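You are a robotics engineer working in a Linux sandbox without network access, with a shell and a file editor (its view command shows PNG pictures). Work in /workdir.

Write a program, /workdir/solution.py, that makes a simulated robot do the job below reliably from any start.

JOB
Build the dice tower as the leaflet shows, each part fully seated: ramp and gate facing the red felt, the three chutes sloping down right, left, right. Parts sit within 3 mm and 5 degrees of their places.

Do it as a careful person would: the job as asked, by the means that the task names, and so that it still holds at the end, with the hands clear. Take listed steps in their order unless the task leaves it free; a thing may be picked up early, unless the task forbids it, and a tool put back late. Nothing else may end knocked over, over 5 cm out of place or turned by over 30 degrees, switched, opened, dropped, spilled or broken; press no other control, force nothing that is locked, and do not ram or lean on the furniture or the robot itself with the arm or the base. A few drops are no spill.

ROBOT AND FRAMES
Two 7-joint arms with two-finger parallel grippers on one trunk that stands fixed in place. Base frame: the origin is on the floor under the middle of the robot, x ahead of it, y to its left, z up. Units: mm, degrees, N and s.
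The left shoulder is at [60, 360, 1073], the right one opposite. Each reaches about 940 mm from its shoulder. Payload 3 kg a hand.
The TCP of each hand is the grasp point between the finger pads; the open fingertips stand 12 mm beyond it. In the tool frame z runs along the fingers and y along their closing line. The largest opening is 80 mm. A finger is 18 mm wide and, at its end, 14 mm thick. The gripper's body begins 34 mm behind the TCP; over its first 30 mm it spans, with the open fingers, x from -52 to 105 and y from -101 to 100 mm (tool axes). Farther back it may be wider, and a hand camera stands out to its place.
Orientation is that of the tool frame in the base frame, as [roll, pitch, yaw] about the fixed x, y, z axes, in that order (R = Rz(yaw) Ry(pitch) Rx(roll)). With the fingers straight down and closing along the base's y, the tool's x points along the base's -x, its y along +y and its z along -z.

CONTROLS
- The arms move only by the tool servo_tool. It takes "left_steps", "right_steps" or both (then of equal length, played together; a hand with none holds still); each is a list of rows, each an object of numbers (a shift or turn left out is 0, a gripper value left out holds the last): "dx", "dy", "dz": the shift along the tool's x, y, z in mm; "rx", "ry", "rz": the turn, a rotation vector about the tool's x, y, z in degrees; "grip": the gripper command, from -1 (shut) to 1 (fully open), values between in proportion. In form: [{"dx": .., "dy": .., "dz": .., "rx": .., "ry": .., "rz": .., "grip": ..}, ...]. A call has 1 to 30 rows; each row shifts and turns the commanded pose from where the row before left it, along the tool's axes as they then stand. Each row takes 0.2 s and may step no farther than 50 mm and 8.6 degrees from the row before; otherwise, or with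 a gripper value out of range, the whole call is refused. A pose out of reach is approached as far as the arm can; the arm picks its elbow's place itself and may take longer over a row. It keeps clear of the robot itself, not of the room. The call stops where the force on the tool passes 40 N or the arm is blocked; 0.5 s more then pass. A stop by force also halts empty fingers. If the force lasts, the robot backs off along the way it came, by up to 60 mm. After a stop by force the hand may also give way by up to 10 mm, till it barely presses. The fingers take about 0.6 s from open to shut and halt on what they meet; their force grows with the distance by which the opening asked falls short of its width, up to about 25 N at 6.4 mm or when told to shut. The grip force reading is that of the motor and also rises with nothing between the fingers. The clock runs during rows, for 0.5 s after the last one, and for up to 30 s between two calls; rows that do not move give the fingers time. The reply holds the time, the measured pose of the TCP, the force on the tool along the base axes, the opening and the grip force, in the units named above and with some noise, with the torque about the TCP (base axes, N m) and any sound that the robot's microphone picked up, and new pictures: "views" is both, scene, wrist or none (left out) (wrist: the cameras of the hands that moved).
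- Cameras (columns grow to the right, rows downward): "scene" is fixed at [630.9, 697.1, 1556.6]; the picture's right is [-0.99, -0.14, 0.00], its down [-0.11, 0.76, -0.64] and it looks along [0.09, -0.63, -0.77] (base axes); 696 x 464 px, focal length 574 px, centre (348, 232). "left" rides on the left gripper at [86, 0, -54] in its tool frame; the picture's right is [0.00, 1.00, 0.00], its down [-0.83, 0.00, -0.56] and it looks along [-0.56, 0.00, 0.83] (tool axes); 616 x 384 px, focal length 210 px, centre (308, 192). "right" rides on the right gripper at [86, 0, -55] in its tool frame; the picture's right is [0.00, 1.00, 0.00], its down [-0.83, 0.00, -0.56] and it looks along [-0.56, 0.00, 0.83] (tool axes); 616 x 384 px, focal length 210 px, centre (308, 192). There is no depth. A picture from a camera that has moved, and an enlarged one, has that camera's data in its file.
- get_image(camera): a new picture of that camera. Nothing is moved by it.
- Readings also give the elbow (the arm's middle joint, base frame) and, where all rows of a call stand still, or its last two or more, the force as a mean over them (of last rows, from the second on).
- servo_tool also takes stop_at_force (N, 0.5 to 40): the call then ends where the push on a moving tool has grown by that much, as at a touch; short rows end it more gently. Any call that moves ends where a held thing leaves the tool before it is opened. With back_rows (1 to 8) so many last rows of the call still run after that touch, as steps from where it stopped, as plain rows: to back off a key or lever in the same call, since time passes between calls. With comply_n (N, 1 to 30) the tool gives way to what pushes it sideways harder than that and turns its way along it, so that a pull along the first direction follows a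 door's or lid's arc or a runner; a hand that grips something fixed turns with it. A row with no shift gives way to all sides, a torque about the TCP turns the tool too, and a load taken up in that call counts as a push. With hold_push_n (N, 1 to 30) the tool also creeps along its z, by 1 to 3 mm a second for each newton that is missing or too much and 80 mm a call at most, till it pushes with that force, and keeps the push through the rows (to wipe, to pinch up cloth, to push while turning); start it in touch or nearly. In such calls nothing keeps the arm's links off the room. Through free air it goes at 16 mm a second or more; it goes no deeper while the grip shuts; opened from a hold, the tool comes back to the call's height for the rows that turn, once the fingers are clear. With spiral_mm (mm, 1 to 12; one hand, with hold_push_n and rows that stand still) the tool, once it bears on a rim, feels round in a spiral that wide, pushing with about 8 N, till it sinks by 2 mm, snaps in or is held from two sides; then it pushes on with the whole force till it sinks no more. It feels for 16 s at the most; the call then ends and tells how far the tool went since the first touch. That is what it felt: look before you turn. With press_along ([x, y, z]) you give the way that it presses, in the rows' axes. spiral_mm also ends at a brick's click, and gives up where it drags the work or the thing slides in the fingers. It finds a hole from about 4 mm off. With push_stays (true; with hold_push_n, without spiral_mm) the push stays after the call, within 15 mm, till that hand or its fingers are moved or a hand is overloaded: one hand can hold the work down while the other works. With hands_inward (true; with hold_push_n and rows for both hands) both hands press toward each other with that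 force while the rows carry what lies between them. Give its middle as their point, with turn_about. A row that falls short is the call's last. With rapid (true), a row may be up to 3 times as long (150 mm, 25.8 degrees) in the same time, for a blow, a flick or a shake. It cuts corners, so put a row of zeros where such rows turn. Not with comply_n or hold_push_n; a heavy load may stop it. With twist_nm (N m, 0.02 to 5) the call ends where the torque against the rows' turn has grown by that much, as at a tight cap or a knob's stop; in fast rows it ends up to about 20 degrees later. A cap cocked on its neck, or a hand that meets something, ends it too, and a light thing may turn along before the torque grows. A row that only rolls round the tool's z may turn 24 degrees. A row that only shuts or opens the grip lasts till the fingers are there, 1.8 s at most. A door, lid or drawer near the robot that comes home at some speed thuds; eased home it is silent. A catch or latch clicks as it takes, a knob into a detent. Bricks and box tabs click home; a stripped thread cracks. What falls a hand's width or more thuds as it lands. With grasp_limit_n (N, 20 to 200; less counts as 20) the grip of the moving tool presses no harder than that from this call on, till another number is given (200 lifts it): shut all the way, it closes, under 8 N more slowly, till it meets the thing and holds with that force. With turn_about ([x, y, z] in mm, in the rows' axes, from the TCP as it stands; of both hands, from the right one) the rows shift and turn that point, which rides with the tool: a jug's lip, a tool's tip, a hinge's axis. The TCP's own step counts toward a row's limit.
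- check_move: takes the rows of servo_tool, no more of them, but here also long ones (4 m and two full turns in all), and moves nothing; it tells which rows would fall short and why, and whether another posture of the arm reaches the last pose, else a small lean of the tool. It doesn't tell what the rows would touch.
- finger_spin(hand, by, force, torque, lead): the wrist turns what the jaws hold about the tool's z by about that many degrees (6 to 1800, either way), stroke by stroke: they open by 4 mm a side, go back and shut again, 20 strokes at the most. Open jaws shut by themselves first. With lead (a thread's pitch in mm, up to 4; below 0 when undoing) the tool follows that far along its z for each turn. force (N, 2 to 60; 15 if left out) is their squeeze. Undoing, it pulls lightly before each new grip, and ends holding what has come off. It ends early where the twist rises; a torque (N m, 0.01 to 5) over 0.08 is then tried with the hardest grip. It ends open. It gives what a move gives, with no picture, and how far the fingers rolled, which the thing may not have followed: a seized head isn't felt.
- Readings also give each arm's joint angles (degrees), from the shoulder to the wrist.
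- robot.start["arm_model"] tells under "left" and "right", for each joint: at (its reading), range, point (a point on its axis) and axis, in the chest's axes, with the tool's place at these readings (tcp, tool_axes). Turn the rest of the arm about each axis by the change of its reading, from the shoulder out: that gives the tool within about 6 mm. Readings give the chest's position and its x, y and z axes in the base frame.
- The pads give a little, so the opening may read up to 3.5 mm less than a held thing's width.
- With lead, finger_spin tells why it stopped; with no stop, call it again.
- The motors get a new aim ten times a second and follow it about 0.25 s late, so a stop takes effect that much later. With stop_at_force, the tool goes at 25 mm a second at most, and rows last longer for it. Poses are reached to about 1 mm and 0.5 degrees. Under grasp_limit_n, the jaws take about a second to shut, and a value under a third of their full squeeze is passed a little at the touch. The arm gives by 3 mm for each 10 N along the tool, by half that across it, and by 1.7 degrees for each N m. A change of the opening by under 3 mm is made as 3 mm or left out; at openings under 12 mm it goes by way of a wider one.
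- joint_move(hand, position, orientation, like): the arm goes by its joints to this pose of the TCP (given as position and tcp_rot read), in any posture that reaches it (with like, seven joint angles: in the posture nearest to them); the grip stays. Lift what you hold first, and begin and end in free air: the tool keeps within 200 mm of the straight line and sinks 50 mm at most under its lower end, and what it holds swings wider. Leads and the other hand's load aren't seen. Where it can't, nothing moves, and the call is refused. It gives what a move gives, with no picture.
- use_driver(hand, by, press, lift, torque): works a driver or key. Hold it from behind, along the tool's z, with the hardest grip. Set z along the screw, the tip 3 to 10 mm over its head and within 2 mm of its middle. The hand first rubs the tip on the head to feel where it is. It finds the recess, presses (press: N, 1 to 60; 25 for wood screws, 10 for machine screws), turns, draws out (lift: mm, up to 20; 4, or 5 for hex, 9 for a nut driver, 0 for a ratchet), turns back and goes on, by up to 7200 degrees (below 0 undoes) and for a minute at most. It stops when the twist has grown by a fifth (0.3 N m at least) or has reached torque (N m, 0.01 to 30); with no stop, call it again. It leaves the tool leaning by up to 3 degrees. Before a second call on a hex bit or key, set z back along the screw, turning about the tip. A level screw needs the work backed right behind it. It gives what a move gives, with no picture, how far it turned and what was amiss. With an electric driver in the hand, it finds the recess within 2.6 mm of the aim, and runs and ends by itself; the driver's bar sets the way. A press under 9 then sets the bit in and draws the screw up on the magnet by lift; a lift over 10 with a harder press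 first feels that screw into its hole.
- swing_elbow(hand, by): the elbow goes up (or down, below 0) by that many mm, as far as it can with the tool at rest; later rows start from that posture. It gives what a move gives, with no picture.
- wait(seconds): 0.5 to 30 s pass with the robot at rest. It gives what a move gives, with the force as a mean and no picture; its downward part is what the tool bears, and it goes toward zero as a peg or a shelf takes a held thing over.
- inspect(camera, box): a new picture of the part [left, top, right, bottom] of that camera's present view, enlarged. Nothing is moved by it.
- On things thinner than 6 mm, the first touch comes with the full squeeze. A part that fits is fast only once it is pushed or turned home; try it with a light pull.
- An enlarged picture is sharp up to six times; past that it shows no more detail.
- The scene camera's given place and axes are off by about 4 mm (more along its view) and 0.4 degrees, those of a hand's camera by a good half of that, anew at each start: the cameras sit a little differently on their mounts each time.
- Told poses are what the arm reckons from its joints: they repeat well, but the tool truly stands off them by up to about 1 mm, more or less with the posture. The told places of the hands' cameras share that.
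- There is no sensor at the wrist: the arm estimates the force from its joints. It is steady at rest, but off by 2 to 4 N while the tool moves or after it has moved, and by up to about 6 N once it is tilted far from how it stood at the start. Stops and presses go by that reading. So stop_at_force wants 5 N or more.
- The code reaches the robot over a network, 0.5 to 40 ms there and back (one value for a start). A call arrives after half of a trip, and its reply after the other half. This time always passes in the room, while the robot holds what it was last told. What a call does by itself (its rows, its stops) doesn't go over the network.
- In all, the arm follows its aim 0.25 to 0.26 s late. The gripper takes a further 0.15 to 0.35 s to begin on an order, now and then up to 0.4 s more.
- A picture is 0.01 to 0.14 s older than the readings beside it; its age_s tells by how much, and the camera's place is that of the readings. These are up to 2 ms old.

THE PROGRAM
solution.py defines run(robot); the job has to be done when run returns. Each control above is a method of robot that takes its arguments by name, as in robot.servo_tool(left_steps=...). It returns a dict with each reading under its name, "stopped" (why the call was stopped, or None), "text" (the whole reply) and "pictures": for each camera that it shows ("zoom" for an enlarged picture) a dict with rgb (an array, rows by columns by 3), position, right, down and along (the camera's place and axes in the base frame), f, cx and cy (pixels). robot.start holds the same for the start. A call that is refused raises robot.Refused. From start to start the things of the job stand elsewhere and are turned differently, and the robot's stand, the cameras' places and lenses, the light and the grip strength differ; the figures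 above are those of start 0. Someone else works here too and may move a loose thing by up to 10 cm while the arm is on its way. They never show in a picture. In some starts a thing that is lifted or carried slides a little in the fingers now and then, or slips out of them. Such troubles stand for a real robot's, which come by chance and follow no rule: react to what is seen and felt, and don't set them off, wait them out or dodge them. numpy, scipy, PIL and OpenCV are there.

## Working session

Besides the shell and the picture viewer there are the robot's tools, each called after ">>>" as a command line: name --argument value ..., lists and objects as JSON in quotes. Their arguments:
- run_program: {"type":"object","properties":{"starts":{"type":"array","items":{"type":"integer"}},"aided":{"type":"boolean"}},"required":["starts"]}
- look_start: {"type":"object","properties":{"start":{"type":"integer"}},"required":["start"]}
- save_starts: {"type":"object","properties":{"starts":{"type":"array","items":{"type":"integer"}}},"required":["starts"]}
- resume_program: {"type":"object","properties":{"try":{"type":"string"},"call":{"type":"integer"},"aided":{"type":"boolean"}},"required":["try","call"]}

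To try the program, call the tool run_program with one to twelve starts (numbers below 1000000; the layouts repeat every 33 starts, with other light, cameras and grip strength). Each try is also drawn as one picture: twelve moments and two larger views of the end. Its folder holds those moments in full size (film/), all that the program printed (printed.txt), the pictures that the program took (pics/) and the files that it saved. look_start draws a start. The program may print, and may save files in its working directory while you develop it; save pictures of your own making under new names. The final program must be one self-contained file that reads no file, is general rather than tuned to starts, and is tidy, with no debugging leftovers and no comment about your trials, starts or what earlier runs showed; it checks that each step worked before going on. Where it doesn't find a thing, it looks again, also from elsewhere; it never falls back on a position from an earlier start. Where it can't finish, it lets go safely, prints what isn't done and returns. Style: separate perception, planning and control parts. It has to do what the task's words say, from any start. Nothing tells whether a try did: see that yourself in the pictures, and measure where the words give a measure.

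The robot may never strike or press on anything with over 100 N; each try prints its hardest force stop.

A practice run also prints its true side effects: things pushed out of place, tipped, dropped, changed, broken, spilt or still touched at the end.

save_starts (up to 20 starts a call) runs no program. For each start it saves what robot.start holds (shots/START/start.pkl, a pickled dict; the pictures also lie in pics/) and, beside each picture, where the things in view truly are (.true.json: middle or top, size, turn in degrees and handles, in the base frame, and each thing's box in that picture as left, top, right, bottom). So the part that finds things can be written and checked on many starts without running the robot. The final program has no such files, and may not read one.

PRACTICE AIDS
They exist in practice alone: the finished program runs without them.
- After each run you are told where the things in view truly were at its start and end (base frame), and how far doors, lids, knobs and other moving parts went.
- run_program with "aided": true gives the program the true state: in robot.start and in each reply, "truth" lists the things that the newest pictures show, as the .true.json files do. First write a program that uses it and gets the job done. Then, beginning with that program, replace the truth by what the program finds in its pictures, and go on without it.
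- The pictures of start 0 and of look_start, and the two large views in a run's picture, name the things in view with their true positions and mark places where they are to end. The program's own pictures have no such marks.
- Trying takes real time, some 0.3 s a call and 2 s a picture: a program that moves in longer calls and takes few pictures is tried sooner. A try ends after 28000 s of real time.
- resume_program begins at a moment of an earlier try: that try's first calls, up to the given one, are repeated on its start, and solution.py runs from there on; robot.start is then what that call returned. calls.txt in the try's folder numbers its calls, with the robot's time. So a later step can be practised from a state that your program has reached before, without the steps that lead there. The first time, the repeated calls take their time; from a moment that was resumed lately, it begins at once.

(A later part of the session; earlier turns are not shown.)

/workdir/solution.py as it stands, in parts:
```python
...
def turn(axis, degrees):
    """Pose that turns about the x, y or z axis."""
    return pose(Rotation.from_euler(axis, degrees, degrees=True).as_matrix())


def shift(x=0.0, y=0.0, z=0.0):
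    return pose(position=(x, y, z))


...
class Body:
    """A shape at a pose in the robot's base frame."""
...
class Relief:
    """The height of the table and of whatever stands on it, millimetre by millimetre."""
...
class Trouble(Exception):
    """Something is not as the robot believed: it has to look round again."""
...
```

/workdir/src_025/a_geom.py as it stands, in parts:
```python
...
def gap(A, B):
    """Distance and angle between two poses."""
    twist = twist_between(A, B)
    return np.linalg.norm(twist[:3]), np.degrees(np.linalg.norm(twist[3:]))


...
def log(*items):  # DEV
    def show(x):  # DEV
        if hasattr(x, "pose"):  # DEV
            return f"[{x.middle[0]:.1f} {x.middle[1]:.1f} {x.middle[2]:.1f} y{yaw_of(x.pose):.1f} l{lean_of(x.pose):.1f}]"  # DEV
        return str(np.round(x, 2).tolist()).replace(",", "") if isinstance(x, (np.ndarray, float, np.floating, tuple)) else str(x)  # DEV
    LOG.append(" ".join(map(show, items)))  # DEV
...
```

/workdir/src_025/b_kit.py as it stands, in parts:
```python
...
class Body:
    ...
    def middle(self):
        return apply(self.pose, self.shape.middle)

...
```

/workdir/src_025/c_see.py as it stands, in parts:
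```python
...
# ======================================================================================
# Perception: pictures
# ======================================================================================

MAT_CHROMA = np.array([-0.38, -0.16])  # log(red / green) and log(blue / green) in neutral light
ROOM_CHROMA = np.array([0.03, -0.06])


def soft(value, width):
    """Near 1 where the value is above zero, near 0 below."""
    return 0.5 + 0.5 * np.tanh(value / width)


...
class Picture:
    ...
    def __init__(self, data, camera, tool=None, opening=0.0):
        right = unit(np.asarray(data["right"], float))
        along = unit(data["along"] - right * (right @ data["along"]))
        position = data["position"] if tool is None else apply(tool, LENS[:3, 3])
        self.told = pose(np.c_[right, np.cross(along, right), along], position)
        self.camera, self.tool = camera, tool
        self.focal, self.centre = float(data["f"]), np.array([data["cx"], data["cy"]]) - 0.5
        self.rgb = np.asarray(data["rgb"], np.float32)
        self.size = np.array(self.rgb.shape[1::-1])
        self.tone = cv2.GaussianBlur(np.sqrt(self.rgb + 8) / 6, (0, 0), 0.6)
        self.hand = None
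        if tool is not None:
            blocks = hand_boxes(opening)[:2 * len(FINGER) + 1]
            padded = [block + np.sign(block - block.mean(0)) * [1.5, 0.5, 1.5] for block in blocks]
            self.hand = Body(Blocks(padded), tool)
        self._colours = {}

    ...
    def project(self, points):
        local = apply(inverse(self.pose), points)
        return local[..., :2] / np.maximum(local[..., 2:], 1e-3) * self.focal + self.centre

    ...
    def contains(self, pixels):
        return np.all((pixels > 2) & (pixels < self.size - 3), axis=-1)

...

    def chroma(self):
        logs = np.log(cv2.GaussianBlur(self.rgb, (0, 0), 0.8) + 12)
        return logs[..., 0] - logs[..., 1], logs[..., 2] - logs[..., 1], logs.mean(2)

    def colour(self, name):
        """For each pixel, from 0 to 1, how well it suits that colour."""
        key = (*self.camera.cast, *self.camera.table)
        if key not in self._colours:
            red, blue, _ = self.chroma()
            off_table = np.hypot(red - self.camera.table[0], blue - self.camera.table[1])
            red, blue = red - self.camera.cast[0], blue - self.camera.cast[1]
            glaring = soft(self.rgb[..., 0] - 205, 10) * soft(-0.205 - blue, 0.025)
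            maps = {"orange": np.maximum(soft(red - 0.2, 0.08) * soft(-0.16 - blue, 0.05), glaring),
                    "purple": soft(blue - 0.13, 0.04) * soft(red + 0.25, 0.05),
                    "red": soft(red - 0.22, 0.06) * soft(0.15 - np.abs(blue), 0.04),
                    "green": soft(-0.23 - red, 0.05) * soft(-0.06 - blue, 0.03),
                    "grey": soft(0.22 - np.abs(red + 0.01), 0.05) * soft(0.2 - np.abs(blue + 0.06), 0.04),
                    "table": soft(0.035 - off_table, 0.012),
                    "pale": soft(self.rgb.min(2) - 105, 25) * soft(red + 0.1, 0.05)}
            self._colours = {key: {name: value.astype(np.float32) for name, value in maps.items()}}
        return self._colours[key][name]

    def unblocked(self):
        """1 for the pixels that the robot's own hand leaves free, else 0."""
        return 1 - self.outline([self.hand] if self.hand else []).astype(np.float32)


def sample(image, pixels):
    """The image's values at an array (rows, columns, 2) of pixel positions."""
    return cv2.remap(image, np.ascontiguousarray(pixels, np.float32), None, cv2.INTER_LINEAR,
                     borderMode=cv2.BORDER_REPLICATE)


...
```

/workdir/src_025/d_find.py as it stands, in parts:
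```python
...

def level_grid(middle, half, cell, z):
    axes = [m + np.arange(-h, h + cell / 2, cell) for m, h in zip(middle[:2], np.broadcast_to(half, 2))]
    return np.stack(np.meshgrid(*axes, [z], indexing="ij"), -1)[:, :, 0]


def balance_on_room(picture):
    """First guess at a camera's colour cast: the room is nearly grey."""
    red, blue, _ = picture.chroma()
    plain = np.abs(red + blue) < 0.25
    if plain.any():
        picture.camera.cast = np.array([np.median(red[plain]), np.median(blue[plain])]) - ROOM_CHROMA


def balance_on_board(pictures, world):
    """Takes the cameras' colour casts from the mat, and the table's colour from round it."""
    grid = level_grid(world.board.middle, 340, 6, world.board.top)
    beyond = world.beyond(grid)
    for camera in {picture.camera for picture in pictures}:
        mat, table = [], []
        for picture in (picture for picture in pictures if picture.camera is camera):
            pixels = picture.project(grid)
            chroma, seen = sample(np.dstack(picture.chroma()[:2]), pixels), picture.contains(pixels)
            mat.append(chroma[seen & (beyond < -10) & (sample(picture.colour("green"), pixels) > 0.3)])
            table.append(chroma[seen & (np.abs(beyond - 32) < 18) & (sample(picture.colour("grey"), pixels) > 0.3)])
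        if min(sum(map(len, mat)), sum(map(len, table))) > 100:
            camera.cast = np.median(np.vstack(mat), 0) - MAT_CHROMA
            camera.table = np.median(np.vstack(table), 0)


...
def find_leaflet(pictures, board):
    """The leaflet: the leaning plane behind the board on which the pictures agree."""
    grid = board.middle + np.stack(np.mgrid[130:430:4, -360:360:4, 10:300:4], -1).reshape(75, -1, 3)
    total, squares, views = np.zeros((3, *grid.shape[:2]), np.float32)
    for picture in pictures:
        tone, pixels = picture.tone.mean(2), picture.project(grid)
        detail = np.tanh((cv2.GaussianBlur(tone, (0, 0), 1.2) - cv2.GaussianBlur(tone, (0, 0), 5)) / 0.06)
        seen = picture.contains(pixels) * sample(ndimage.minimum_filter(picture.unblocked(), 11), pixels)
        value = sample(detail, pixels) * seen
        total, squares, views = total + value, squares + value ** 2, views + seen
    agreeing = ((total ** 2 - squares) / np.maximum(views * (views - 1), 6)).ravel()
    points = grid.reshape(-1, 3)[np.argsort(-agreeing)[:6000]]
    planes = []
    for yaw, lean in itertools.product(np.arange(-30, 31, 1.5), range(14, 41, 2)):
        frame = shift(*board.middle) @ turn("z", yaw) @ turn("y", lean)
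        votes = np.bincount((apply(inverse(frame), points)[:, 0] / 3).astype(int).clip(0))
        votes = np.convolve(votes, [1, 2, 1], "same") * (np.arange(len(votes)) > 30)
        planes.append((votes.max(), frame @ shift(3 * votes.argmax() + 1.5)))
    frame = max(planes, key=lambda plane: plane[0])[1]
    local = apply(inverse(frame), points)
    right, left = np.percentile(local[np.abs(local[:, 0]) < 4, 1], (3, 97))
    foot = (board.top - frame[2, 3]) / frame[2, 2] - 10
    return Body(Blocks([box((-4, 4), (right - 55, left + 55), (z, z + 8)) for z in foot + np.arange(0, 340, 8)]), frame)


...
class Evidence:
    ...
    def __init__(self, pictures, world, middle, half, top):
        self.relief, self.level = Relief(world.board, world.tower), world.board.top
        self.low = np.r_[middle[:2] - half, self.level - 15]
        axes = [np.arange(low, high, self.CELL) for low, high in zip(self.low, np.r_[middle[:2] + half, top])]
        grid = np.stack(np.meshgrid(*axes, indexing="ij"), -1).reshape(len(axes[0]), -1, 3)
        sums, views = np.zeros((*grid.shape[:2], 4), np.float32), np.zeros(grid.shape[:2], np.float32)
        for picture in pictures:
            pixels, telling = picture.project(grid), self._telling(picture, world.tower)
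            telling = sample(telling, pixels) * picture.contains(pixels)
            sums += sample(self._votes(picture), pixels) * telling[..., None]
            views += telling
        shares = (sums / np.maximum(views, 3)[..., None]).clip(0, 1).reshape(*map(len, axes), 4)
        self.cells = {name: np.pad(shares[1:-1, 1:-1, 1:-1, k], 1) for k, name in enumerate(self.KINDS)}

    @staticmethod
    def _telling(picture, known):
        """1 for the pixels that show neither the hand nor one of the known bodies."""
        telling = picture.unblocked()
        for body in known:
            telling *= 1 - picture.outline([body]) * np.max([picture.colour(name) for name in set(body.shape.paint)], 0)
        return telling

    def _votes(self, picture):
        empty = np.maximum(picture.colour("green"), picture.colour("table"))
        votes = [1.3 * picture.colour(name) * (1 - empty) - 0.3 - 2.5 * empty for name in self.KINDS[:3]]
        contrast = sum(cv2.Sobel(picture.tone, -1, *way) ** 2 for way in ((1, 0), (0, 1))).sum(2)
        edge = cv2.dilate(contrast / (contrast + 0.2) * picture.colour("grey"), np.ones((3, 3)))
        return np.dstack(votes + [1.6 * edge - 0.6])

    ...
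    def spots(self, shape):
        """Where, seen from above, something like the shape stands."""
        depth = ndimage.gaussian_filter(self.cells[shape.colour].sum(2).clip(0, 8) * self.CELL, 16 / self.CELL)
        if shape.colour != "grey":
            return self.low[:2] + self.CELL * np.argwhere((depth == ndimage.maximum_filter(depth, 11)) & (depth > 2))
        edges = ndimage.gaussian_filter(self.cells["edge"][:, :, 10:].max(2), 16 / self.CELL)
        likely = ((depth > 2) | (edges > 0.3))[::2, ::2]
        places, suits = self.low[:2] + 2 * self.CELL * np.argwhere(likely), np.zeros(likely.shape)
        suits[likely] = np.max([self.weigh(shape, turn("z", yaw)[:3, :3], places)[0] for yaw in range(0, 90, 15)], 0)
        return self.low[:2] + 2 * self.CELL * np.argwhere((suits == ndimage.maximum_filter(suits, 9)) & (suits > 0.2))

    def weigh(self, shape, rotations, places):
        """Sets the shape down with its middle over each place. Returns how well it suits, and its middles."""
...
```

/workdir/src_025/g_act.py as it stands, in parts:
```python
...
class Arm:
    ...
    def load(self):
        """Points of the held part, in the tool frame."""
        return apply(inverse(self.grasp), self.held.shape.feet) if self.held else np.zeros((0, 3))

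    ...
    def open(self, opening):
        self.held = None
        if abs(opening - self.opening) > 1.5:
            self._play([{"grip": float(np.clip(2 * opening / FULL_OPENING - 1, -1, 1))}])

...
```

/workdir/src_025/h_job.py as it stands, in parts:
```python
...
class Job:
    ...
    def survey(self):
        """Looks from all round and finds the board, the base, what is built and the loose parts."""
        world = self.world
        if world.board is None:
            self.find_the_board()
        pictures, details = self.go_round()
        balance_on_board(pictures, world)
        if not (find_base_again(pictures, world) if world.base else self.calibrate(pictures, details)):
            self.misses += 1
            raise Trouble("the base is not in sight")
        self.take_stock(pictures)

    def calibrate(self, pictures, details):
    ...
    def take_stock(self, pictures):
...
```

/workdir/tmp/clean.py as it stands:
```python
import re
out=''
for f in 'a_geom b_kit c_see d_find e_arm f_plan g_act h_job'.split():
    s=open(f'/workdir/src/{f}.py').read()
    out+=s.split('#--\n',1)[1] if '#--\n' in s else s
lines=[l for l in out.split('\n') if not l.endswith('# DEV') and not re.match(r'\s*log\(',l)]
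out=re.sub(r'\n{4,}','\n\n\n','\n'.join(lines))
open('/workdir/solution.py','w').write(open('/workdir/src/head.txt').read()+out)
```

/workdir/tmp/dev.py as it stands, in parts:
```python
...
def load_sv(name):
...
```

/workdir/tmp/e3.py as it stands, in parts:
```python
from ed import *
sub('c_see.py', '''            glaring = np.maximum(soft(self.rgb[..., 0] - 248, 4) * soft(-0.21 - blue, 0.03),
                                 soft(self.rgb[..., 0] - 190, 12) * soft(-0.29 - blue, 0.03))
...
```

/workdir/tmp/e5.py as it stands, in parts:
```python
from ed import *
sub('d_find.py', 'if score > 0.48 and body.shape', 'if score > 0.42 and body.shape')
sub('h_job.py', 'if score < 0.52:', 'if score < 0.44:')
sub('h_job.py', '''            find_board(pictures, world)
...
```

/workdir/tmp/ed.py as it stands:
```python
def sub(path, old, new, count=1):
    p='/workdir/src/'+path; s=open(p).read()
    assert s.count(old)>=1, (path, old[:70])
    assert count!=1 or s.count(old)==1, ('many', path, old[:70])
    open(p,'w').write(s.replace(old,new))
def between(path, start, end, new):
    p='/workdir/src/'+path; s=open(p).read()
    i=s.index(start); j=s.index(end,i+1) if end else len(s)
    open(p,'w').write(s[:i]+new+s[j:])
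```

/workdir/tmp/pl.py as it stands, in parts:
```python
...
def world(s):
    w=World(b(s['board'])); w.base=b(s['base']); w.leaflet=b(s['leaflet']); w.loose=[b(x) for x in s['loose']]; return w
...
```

```bash
cd /workdir/tmp; grep -n "\.rgb" ../src/*.py | cut -c1-170; python - <<'E'
import pickle,glob
d=pickle.load(open('/workdir/runs/024_start111/calls.pkl','rb'))
r=d[0]['pictures']['left']['rgb']; print(type(r),r.dtype,r.shape)
print({(p['rgb'].shape,str(p['rgb'].dtype)) for c in d[1] for p in (c[2].get('pictures') or {}).values()})
from ed import *
sub('c_see.py','''        self.rgb = np.asarray(data["rgb"], np.float32)
        self.size = np.array(self.rgb.shape[1::-1])
        self.tone = cv2.GaussianBlur(np.sqrt(self.rgb + 8) / 6, (0, 0), 0.6)
''','''        self.rgb = np.asarray(data["rgb"], np.uint8)
        self.size = np.array(self.rgb.shape[1::-1])
        self.tone = cv2.GaussianBlur(np.sqrt(np.float32(self.rgb) + 8) / 6, (0, 0), 0.6)
''')
sub('c_see.py','cv2.GaussianBlur(self.rgb, (0, 0), 0.8)','cv2.GaussianBlur(np.float32(self.rgb), (0, 0), 0.8)')
sub('c_see.py','''            red, blue, _ = self.chroma()
            off_table = np.hypot(red - self.camera.table[0], blue - self.camera.table[1])
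            red, blue = red - self.camera.cast[0], blue - self.camera.cast[1]
            glaring = soft(self.rgb[..., 0] - 205, 10) * soft(-0.205 - blue, 0.025)
''','''            red, blue = self.chroma()
            rgb, cast, table = map(np.float32, (self.rgb, self.camera.cast, self.camera.table))
            off_table = np.hypot(red - table[0], blue - table[1])
            red, blue = red - cast[0], blue - cast[1]
            glaring = soft(rgb[..., 0] - 205, 10) * soft(-0.205 - blue, 0.025)
''')
sub('c_see.py','soft(self.rgb.min(2) - 105, 25)','soft(rgb.min(2) - 105, 25)')
sub('c_see.py','''{name: value.astype(np.float32) for name, value in maps.items()}}
        return self._colours[key][name]
''','''{name: np.uint8(255 * value + 0.5) for name, value in maps.items()}}
        return self._colours[key][name] * np.float32(1 / 255)
''')
sub('c_see.py','logs[..., 2] - logs[..., 1], logs.mean(2)','logs[..., 2] - logs[..., 1]')
sub('c_see.py','''    def chroma(self):
''','''    def chroma(self):
        """log(red / green) and log(blue / green) of each pixel."""
''')
sub('c_see.py','''MAT_CHROMA = np.array([-0.38, -0.16])  # log(red / green) and log(blue / green) in neutral light
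ROOM_CHROMA = np.array([0.03, -0.06])
''','''MAT_CHROMA, ROOM_CHROMA = np.array([-0.38, -0.16]), np.array([0.03, -0.06])  # in neutral light
''')
sub('d_find.py','red, blue, _ = picture.chroma()','red, blue = picture.chroma()')
sub('d_find.py','np.dstack(picture.chroma()[:2])','np.dstack(picture.chroma())')
sub('d_find.py','''def balance_on_room(picture):''','''def weighted_sums(pictures, images, axes):
    """For each point of a grid, sums over the pictures that show it.

    images(picture) gives an image of values and one of weights. Returns the sums of the weighted values
    and of the weights. The grid is worked through in slices, to spare memory.
    """
    sums = weights = None
    for picture in pictures:
        values, trust = images(picture)
        if sums is None:
            sums = np.zeros((*map(len, axes), values.shape[2]), np.float32)
            weights = np.zeros(sums.shape[:3], np.float32)
        for level, z in enumerate(axes[2]):
            pixels = picture.project(np.stack(np.meshgrid(*axes[:2], [z], indexing="ij"), -1)[:, :, 0])
            weight = sample(trust, pixels) * picture.contains(pixels)
            sums[:, :, level] += sample(values, pixels) * weight[..., None]
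            weights[:, :, level] += weight
    return sums, weights


def balance_on_room(picture):''') if 0 else None
sub('d_find.py','''def level_grid(middle, half, cell, z):
    axes = [m + np.arange(-h, h + cell / 2, cell) for m, h in zip(middle[:2], np.broadcast_to(half, 2))]
    return np.stack(np.meshgrid(*axes, [z], indexing="ij"), -1)[:, :, 0]
''','''def layer(xs, ys, z):
    return np.stack(np.meshgrid(xs, ys, [z], indexing="ij"), -1)[:, :, 0]


def level_grid(middle, half, cell, z):
    return layer(*[centre + np.arange(-half, half + cell / 2, cell) for centre in middle[:2]], z)
''')
between('d_find.py','''    grid = board.middle + np.stack(np.mgrid[130:430:4''','''    planes = []
''','''    xs, ys, zs = (centre + np.arange(*span, 4) for centre, span in zip(board.middle, ((130, 430), (-360, 360), (10, 300))))
    total, squares, views = np.zeros((3, len(xs), len(ys), len(zs)), np.float32)
    for picture in pictures:
        tone, free = picture.tone.mean(2), ndimage.minimum_filter(picture.unblocked(), 11)
        detail = np.tanh((cv2.GaussianBlur(tone, (0, 0), 1.2) - cv2.GaussianBlur(tone, (0, 0), 5)) / 0.06)
        for level, z in enumerate(zs):
            pixels = picture.project(layer(xs, ys, z))
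            seen = picture.contains(pixels) * sample(free, pixels)
            value = sample(detail, pixels) * seen
            total[..., level] += value
            squares[..., level] += value ** 2
            views[..., level] += seen
    agreeing = (total ** 2 - squares) / np.maximum(views * (views - 1), 6)
    best = np.unravel_index(np.argsort(-agreeing, axis=None)[:6000], agreeing.shape)
    points = np.c_[xs[best[0]], ys[best[1]], zs[best[2]]]
''')
between('d_find.py','''        axes = [np.arange(low, high, self.CELL)''','''    @staticmethod
    def _telling''','''        xs, ys, zs = (np.arange(low, high, self.CELL) for low, high in zip(self.low, np.r_[middle[:2] + half, top]))
        shares = np.zeros((len(self.KINDS), len(xs), len(ys), len(zs)), np.float32)
        views = np.zeros(shares.shape[1:], np.float32)
        inner = np.s_[1:-1]  # the outermost cells stay empty: they stand for all that lies beyond
        for picture in pictures:
            votes, telling = self._votes(picture), self._telling(picture, world.tower)
            for level in range(len(zs))[inner]:
                pixels = picture.project(layer(xs[inner], ys[inner], zs[level]))
                weights = sample(telling, pixels) * picture.contains(pixels)
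                shares[:, inner, inner, level] += np.moveaxis(sample(votes, pixels), 2, 0) * weights
                views[inner, inner, level] += weights
        shares /= np.maximum(views, 3)
        self.cells = dict(zip(self.KINDS, shares.clip(0, 1, out=shares)))

''')
E
grep -n "level_grid(" ../src/*.py | cut -c1-150; sed -n '/^def find_leaflet/,/^    def _telling/p' ../src/d_find.py; cat ed.py
```

```text
../src/c_see.py:37:        self.rgb = np.asarray(data["rgb"], np.float32)
../src/c_see.py:38:        self.size = np.array(self.rgb.shape[1::-1])
../src/c_see.py:39:        self.tone = cv2.GaussianBlur(np.sqrt(self.rgb + 8) / 6, (0, 0), 0.6)
../src/c_see.py:84:        logs = np.log(cv2.GaussianBlur(self.rgb, (0, 0), 0.8) + 12)
../src/c_see.py:94:            glaring = soft(self.rgb[..., 0] - 205, 10) * soft(-0.205 - blue, 0.025)
../src/c_see.py:101:                    "pale": soft(self.rgb.min(2) - 105, 25) * soft(red + 0.1, 0.05)}
<class 'numpy.ndarray'> uint8 (384, 616, 3)
{((384, 616, 3), 'uint8'), ((464, 696, 3), 'uint8')}
../src/d_find.py:79:def level_grid(middle, half, cell, z):
../src/d_find.py:93:    grid = level_grid(world.board.middle, 340, 6, world.board.top)
../src/d_find.py:109:    offsets = level_grid((0, 0), cell * (np.hypot(*size) // (2 * cell) + 1), cell, 0)[..., :2]
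../src/d_find.py:114:        grid = level_grid(middle, half, cell, z)
../src/f_plan.py:205:        places = level_grid(board.middle, 280, 8, board.top).reshape(-1, 3)
def find_leaflet(pictures, board):
    """The leaflet: the leaning plane behind the board on which the pictures agree."""
    xs, ys, zs = (centre + np.arange(*span, 4) for centre, span in zip(board.middle, ((130, 430), (-360, 360), (10, 300))))
    total, squares, views = np.zeros((3, len(xs), len(ys), len(zs)), np.float32)
    for picture in pictures:
        tone, free = picture.tone.mean(2), ndimage.minimum_filter(picture.unblocked(), 11)
        detail = np.tanh((cv2.GaussianBlur(tone, (0, 0), 1.2) - cv2.GaussianBlur(tone, (0, 0), 5)) / 0.06)
        for level, z in enumerate(zs):
            pixels = picture.project(layer(xs, ys, z))
            seen = picture.contains(pixels) * sample(free, pixels)
            value = sample(detail, pixels) * seen
            total[..., level] += value
            squares[..., level] += value ** 2
            views[..., level] += seen
    agreeing = (total ** 2 - squares) / np.maximum(views * (views - 1), 6)
    best = np.unravel_index(np.argsort(-agreeing, axis=None)[:6000], agreeing.shape)
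    points = np.c_[xs[best[0]], ys[best[1]], zs[best[2]]]
    planes = []
    for yaw, lean in itertools.product(np.arange(-30, 31, 1.5), range(14, 41, 2)):
        frame = shift(*board.middle) @ turn("z", yaw) @ turn("y", lean)
        votes = np.bincount((apply(inverse(frame), points)[:, 0] / 3).astype(int).clip(0))
        votes = np.convolve(votes, [1, 2, 1], "same") * (np.arange(len(votes)) > 30)
        planes.append((votes.max(), frame @ shift(3 * votes.argmax() + 1.5)))
    frame = max(planes, key=lambda plane: plane[0])[1]
    local = apply(inverse(frame), points)
    right, left = np.percentile(local[np.abs(local[:, 0]) < 4, 1], (3, 97))
    foot = (board.top - frame[2, 3]) / frame[2, 2] - 10
    return Body(Blocks([box((-4, 4), (right - 55, left + 55), (z, z + 8)) for z in foot + np.arange(0, 340, 8)]), frame)


# ======================================================================================
# Perception: finding the parts
# ======================================================================================

class Evidence:
    """How surely the cells of a space hold each part colour, or an edge: it must show so from all sides."""

    CELL, KINDS = 3.0, ("orange", "purple", "grey", "edge")

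    def __init__(self, pictures, world, middle, half, top):
        self.relief, self.level = Relief(world.board, world.tower), world.board.top
        self.low = np.r_[middle[:2] - half, self.level - 15]
        xs, ys, zs = (np.arange(low, high, self.CELL) for low, high in zip(self.low, np.r_[middle[:2] + half, top]))
        shares = np.zeros((len(self.KINDS), len(xs), len(ys), len(zs)), np.float32)
        views = np.zeros(shares.shape[1:], np.float32)
        inner = np.s_[1:-1]  # the outermost cells stay empty: they stand for all that lies beyond
        for picture in pictures:
            votes, telling = self._votes(picture), self._telling(picture, world.tower)
            for level in range(len(zs))[inner]:
                pixels = picture.project(layer(xs[inner], ys[inner], zs[level]))
                weights = sample(telling, pixels) * picture.contains(pixels)
                shares[:, inner, inner, level] += np.moveaxis(sample(votes, pixels), 2, 0) * weights
                views[inner, inner, level] += weights
        shares /= np.maximum(views, 3)
        self.cells = dict(zip(self.KINDS, shares.clip(0, 1, out=shares)))

    @staticmethod
    def _telling(picture, known):
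def sub(path, old, new, count=1):
    p='/workdir/src/'+path; s=open(p).read()
    assert s.count(old)>=1, (path, old[:70])
    assert count!=1 or s.count(old)==1, ('many', path, old[:70])
    open(p,'w').write(s.replace(old,new))
def between(path, start, end, new):
    p='/workdir/src/'+path; s=open(p).read()
    i=s.index(start); j=s.index(end,i+1) if end else len(s)
    open(p,'w').write(s[:i]+new+s[j:])
```

```bash
cd /workdir/tmp; python - <<'E'
from ed import *
sub('d_find.py','''    xs, ys, zs = (centre + np.arange(*span, 4) for centre, span in zip(board.middle, ((130, 430), (-360, 360), (10, 300))))
''','''    spans = (130, 430), (-360, 360), (10, 300)
    xs, ys, zs = (centre + np.arange(*span, 4) for centre, span in zip(board.middle, spans))
''')
sub('h_job.py','''            raise Trouble("the base is not in sight")
        self.take_stock(pictures)''','''            raise Trouble("the base is not in sight")
        details.clear()
        self.take_stock(pictures)''')
E
python clean.py; awk 'length>120{print FILENAME": "FNR": "length}' ../solution.py; python mem.py 024_start111 70
```

```text
data 99.41796875
import 61.65234375 66.78515625Traceback (most recent call last):
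  File "/workdir/tmp/mem.py", line 32, in <module>
    try: S.run(Fake())
         ~~~~~^^^^^^^^
  File "/workdir/solution.py", line 1976, in run
    done = job.build()
  File "/workdir/solution.py", line 1656, in build
    self.survey()
    ~~~~~~~~~~~^^
  File "/workdir/solution.py", line 1768, in survey
    self.find_the_board()
    ~~~~~~~~~~~~~~~~~~~^^
  File "/workdir/solution.py", line 1806, in find_the_board
    self.world.board = find_board_roughly(pictures)
                       ~~~~~~~~~~~~~~~~~~^^^^^^^^^^
  File "/workdir/tmp/mem.py", line 25, in g
    r=f(*a,**k)
  File "/workdir/solution.py", line 883, in find_board_roughly
    where = find_patch(pictures, "green", BOARD.size[:2], (750, 0), (450, 700), range(600, 900, 15), 12)
  File "/workdir/solution.py", line 869, in find_patch
    grid = level_grid(middle, half, cell, z)
  File "/workdir/solution.py", line 835, in level_grid
    return layer(*[centre + np.arange(-half, half + cell / 2, cell) for centre in middle[:2]], z)
                                      ^^^^^
TypeError: bad operand type for unary -: 'tuple'
```

```bash
cd /workdir/tmp; python - <<'E'
from ed import *
sub('d_find.py','''    return layer(*[centre + np.arange(-half, half + cell / 2, cell) for centre in middle[:2]], z)
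''','''    return layer(*[m + np.arange(-h, h + cell / 2, cell) for m, h in zip(middle[:2], np.broadcast_to(half, 2))], z)
''')
E
python clean.py; awk 'length>120{print FILENAME": "FNR": "length}' ../solution.py; python mem.py 024_start111 70
```

```text
data 99.41015625
import 61.66015625 67.0
find_board_roughly before   81 peak  104 after  104  0.9s
go_round           before   78 peak  141 after  141  0.7s
balance_on_board   before  141 peak  141 after  141  0.0s
find_board         before  141 peak  142 after  142  1.1s
balance_on_board   before  142 peak  142 after  142  0.0s
find_base          before  142 peak  142 after  142  0.5s
find_board         before  150 peak  150 after  150  1.0s
find_leaflet       before  150 peak  169 after  169  0.6s
__init__           before  169 peak  198 after  198  1.2s
find_loose_parts   before  169 peak  326 after  156  21.5s
next_transfer      before  156 peak  180 after  180  0.6s
next_transfer      before  180 peak  188 after  188  1.3s
stop 71 get_image get_image
peak 325.6328125
```

```bash
cd /workdir/tmp; python - <<'E'
from ed import *
sub('d_find.py','''        suits[likely] = np.max([self.weigh(shape, turn("z", yaw)[:3, :3], places)[0] for yaw in range(0, 90, 15)], 0)
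''','''        rotations = [turn("z", yaw)[:3, :3] for yaw in range(0, 90, 15)]
        suits[likely] = np.concatenate([np.max([self.weigh(shape, rotation, some)[0] for rotation in rotations], 0)
                                        for some in np.array_split(places, len(places) // 200 + 1)])
''')
E
python clean.py; awk 'length>120{print FILENAME": "FNR": "length}' ../solution.py; python mem.py 024_start111 70; python - <<'E'
import sys; sys.path.insert(0,'/workdir'); import numpy as np, solution as S
# an empty set of places must not break the weighing
class E(S.Evidence):
    def __init__(s):
        b=S.Body(S.BOARD,S.shift(700,0,750)); s.relief=S.Relief(b,[]); s.level=750; s.low=np.array([500,-300,735.]); s.cells={k:np.zeros((50,50,30),np.float32) for k in s.KINDS}
print(E().spots(S.STOREY).shape,E().spots(S.RAMP).shape)
E
```

```text
data 99.53515625
import 61.62890625 66.86328125
find_board_roughly before   81 peak  104 after  104  0.8s
go_round           before   87 peak  140 after  140  0.7s
balance_on_board   before  140 peak  140 after  140  0.0s
find_board         before  140 peak  141 after  141  1.0s
balance_on_board   before  141 peak  141 after  141  0.0s
find_base          before  141 peak  141 after  141  0.5s
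find_board         before  149 peak  149 after  149  1.0s
find_leaflet       before  149 peak  169 after  169  0.6s
__init__           before  169 peak  197 after  197  1.1s
find_loose_parts   before  169 peak  198 after  169  18.5s
next_transfer      before  169 peak  171 after  171  0.5s
next_transfer      before  171 peak  179 after  179  1.0s
stop 71 get_image get_image
peak 197.53125
(0, 2) (0, 2)
```

```bash
cd /workdir/tmp; python mem.py 024_start122 700 | awk '/peak|stop/' | awk '{ if ($5>195 || $1=="peak" || $1=="stop") print }' | tail -20; cat pl2.py | head -30
```

```text
__init__           before  170 peak  197 after  197  1.1s
find_loose_parts   before  170 peak  197 after  170  21.6s
peak 197.25
from mc import *
for key in sorted(W)[int(sys.argv[2])::2]:
    run,st,s=W[key]; t=time.time(); ok,out=play(st,world(s),0,9)
    if not ok or len(out)>9: print(key,ok,*out,'%.0fs'%(time.time()-t),flush=True)
```

```bash
cd /workdir/tmp; export OMP_NUM_THREADS=1 OPENBLAS_NUM_THREADS=1; (python v6.py 0 _0 > o1.txt 2>&1 &) ; timeout 560 python v6.py 1 _0 > o2.txt 2>&1; sleep 20; cat o1.txt o2.txt | grep -c . ; cat o1.txt o2.txt | grep -E "MISS|EXTRA|Error" | cut -c1-260; python - <<'E'
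from dev import *
from d_find import *
for n in ('014_start0_0','014_start1_0','016_start50_0','022_start100_0','022_start107_0'):
    w,P,t=load_sv(n); l=find_leaflet(P,w.board); print(n,np.round(gap(l.pose,w.leaflet.pose),2),np.round(l.shape.size-w.leaflet.shape.size,1))
E
```

```text
37
014_start0_0 [0. 0.] [0. 0. 0.]
014_start1_0 [0. 0.] [0. 0. 0.]
016_start50_0 [0. 0.] [0. 0. 0.]
022_start100_0 [0. 0.] [0. 0. 0.]
022_start107_0 [0. 0.] [0. 0. 0.]
```

View /workdir/runs/026_start144/film.png

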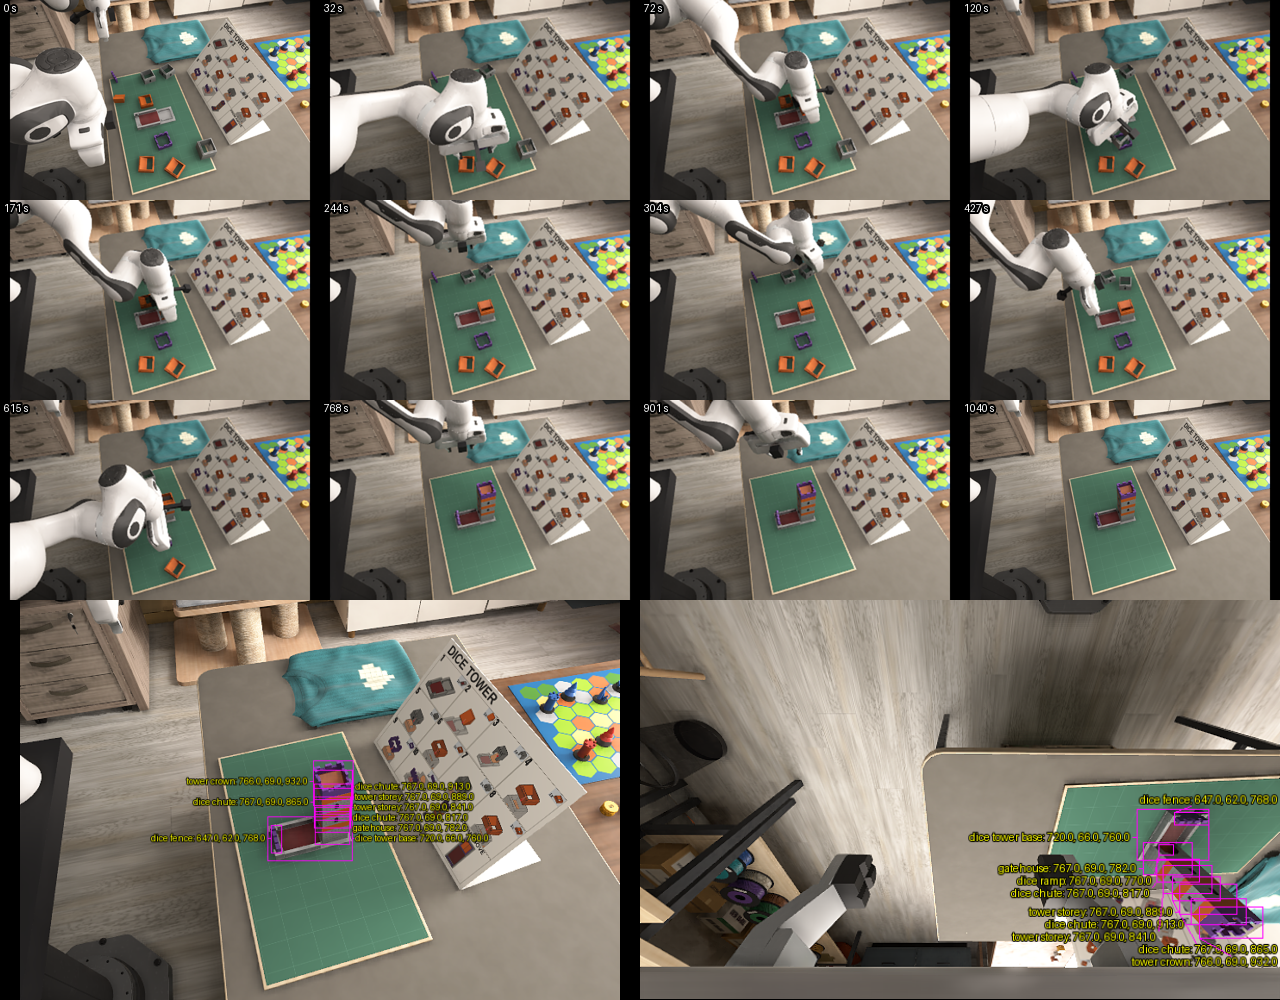

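```bash
cd /workdir/runs/026_start144; grep -n wait calls.txt; ls film; ls pics | wc -l; ls pics | head -5
```

```text
136:136 229.5 s wait
182:182 317.6 s wait
229:229 406.1 s wait
312:312 548.4 s wait
426:426 755.1 s wait
00_0s.png
01_32s.png
02_72s.png
03_120s.png
04_171s.png
05_244s.png
06_304s.png
07_427s.png
08_615s.png
09_768s.png
10_901s.png
11_1040s.png
296
000_left.json
000_left.png
000_right.json
000_right.png
000_scene.json
```

```bash
cd /workdir/runs/026_start144; sed -n '410,558p' calls.txt | awk '{printf "%s:%s:%s ",$1,int($2),substr($4,1,3)}' | fold -w 220; ls pics | grep png | tail -50 | tr '\n' ' '; python - <<'E'
import cv2,numpy as np
ims=[cv2.imread(f'film/{n}.png') for n in ('09_768s','10_901s','11_1040s')]
h,w=ims[0].shape[:2]
cv2.imwrite('/workdir/tmp/m.png',np.hstack([cv2.resize(i[int(.4*h):int(.75*h),int(.35*w):int(.65*w)],None,fx=2,fy=2,interpolation=cv2.INTER_CUBIC) for i in ims]))
E
```

```text
410:732:ser 411:732:ins 412:735:swi 413:735:che 414:735:che 415:735:che 416:740:ser 417:741:ser 418:741:get 419:742:ins 420:744:ser 421:746:ser 422:749:ser 423:749:ins 424:749:che 425:753:ser 426:755:wai 427:755:che 428:
758:ser 429:759:ser 430:760:che 431:762:ser 432:762:get 433:762:che 434:767:ser 435:768:get 436:768:che 437:773:ser 438:773:get 439:773:che 440:779:ser 441:785:ser 442:791:ser 443:791:get 444:792:che 445:795:ser 446:796:
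che 447:797:ser 448:798:ser 449:799:che 450:802:ser 451:803:get 452:803:che 453:808:ser 454:809:get 455:809:che 456:814:ser 457:814:get 458:844:che 459:846:ser 460:846:che 461:852:ser 462:853:get 463:853:che 464:858:ser 
465:858:get 466:858:che 467:862:ser 468:863:get 469:863:che 470:867:ser 471:867:get 472:868:che 473:873:ser 474:873:get 475:873:che 476:877:ser 477:878:get 478:878:che 479:881:ser 480:881:che 481:882:ser 482:883:che 483:
885:ser 484:885:get 485:886:che 486:890:ser 487:890:get 488:891:che 489:894:ser 490:895:get 491:895:che 492:900:ser 493:906:ser 494:912:ser 495:912:get 496:912:che 497:916:ser 498:916:get 499:916:che 500:921:ser 501:921:
get 502:921:che 503:926:ser 504:926:get 505:940:che 506:945:ser 507:945:che 508:945:che 509:945:che 510:950:ser 511:952:ser 512:952:get 513:952:ins 514:956:ser 515:957:ser 516:960:ser 517:960:ins 518:960:che 519:964:ser 
520:964:ins 521:967:ser 522:967:ins 523:972:ser 524:973:ser 525:975:ser 526:975:ins 527:976:che 528:979:ser 529:980:ser 530:980:che 531:982:ser 532:982:get 533:982:che 534:987:ser 535:987:get 536:988:che 537:992:ser 538:
993:get 539:993:che 540:999:ser 541:999:che 542:1000:ser 543:1001:che 544:1004:ser 545:1004:get 546:1004:che 547:1009:ser 548:1009:get 549:1009:che 550:1014:ser 551:1014:get 552:1014:che 553:1020:ser 554:1026:ser 555:103
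1:ser 556:1032:get 557:1036:che 558:1040:ser 407_zoom.png 412_zoom.png 420_right.png 421_zoom.png 425_zoom.png 428_zoom.png 430_zoom.png 435_zoom.png 443_left.png 444_zoom.png 448_zoom.png 452_zoom.png 455_zoom.png 459_zoom.png 466_left.png 467_zoom.png 471_zoom.png 480_left.png 484_left.png 487_left.png 492_left.png 500_right.png 504_right.png 507_right.png 513_right.png 516_right.png 519_right.png 522_right.png 525_right.png 528_right.png 535_left.png 538_left.png 541_left.png 547_left.png 550_left.png 553_left.png 556_left.png 565_right.png 566_zoom.png 570_zoom.png 573_zoom.png 575_zoom.png 579_zoom.png 585_right.png 588_right.png 591_right.png 599_left.png 602_left.png 605_left.png 610_left.png 
```

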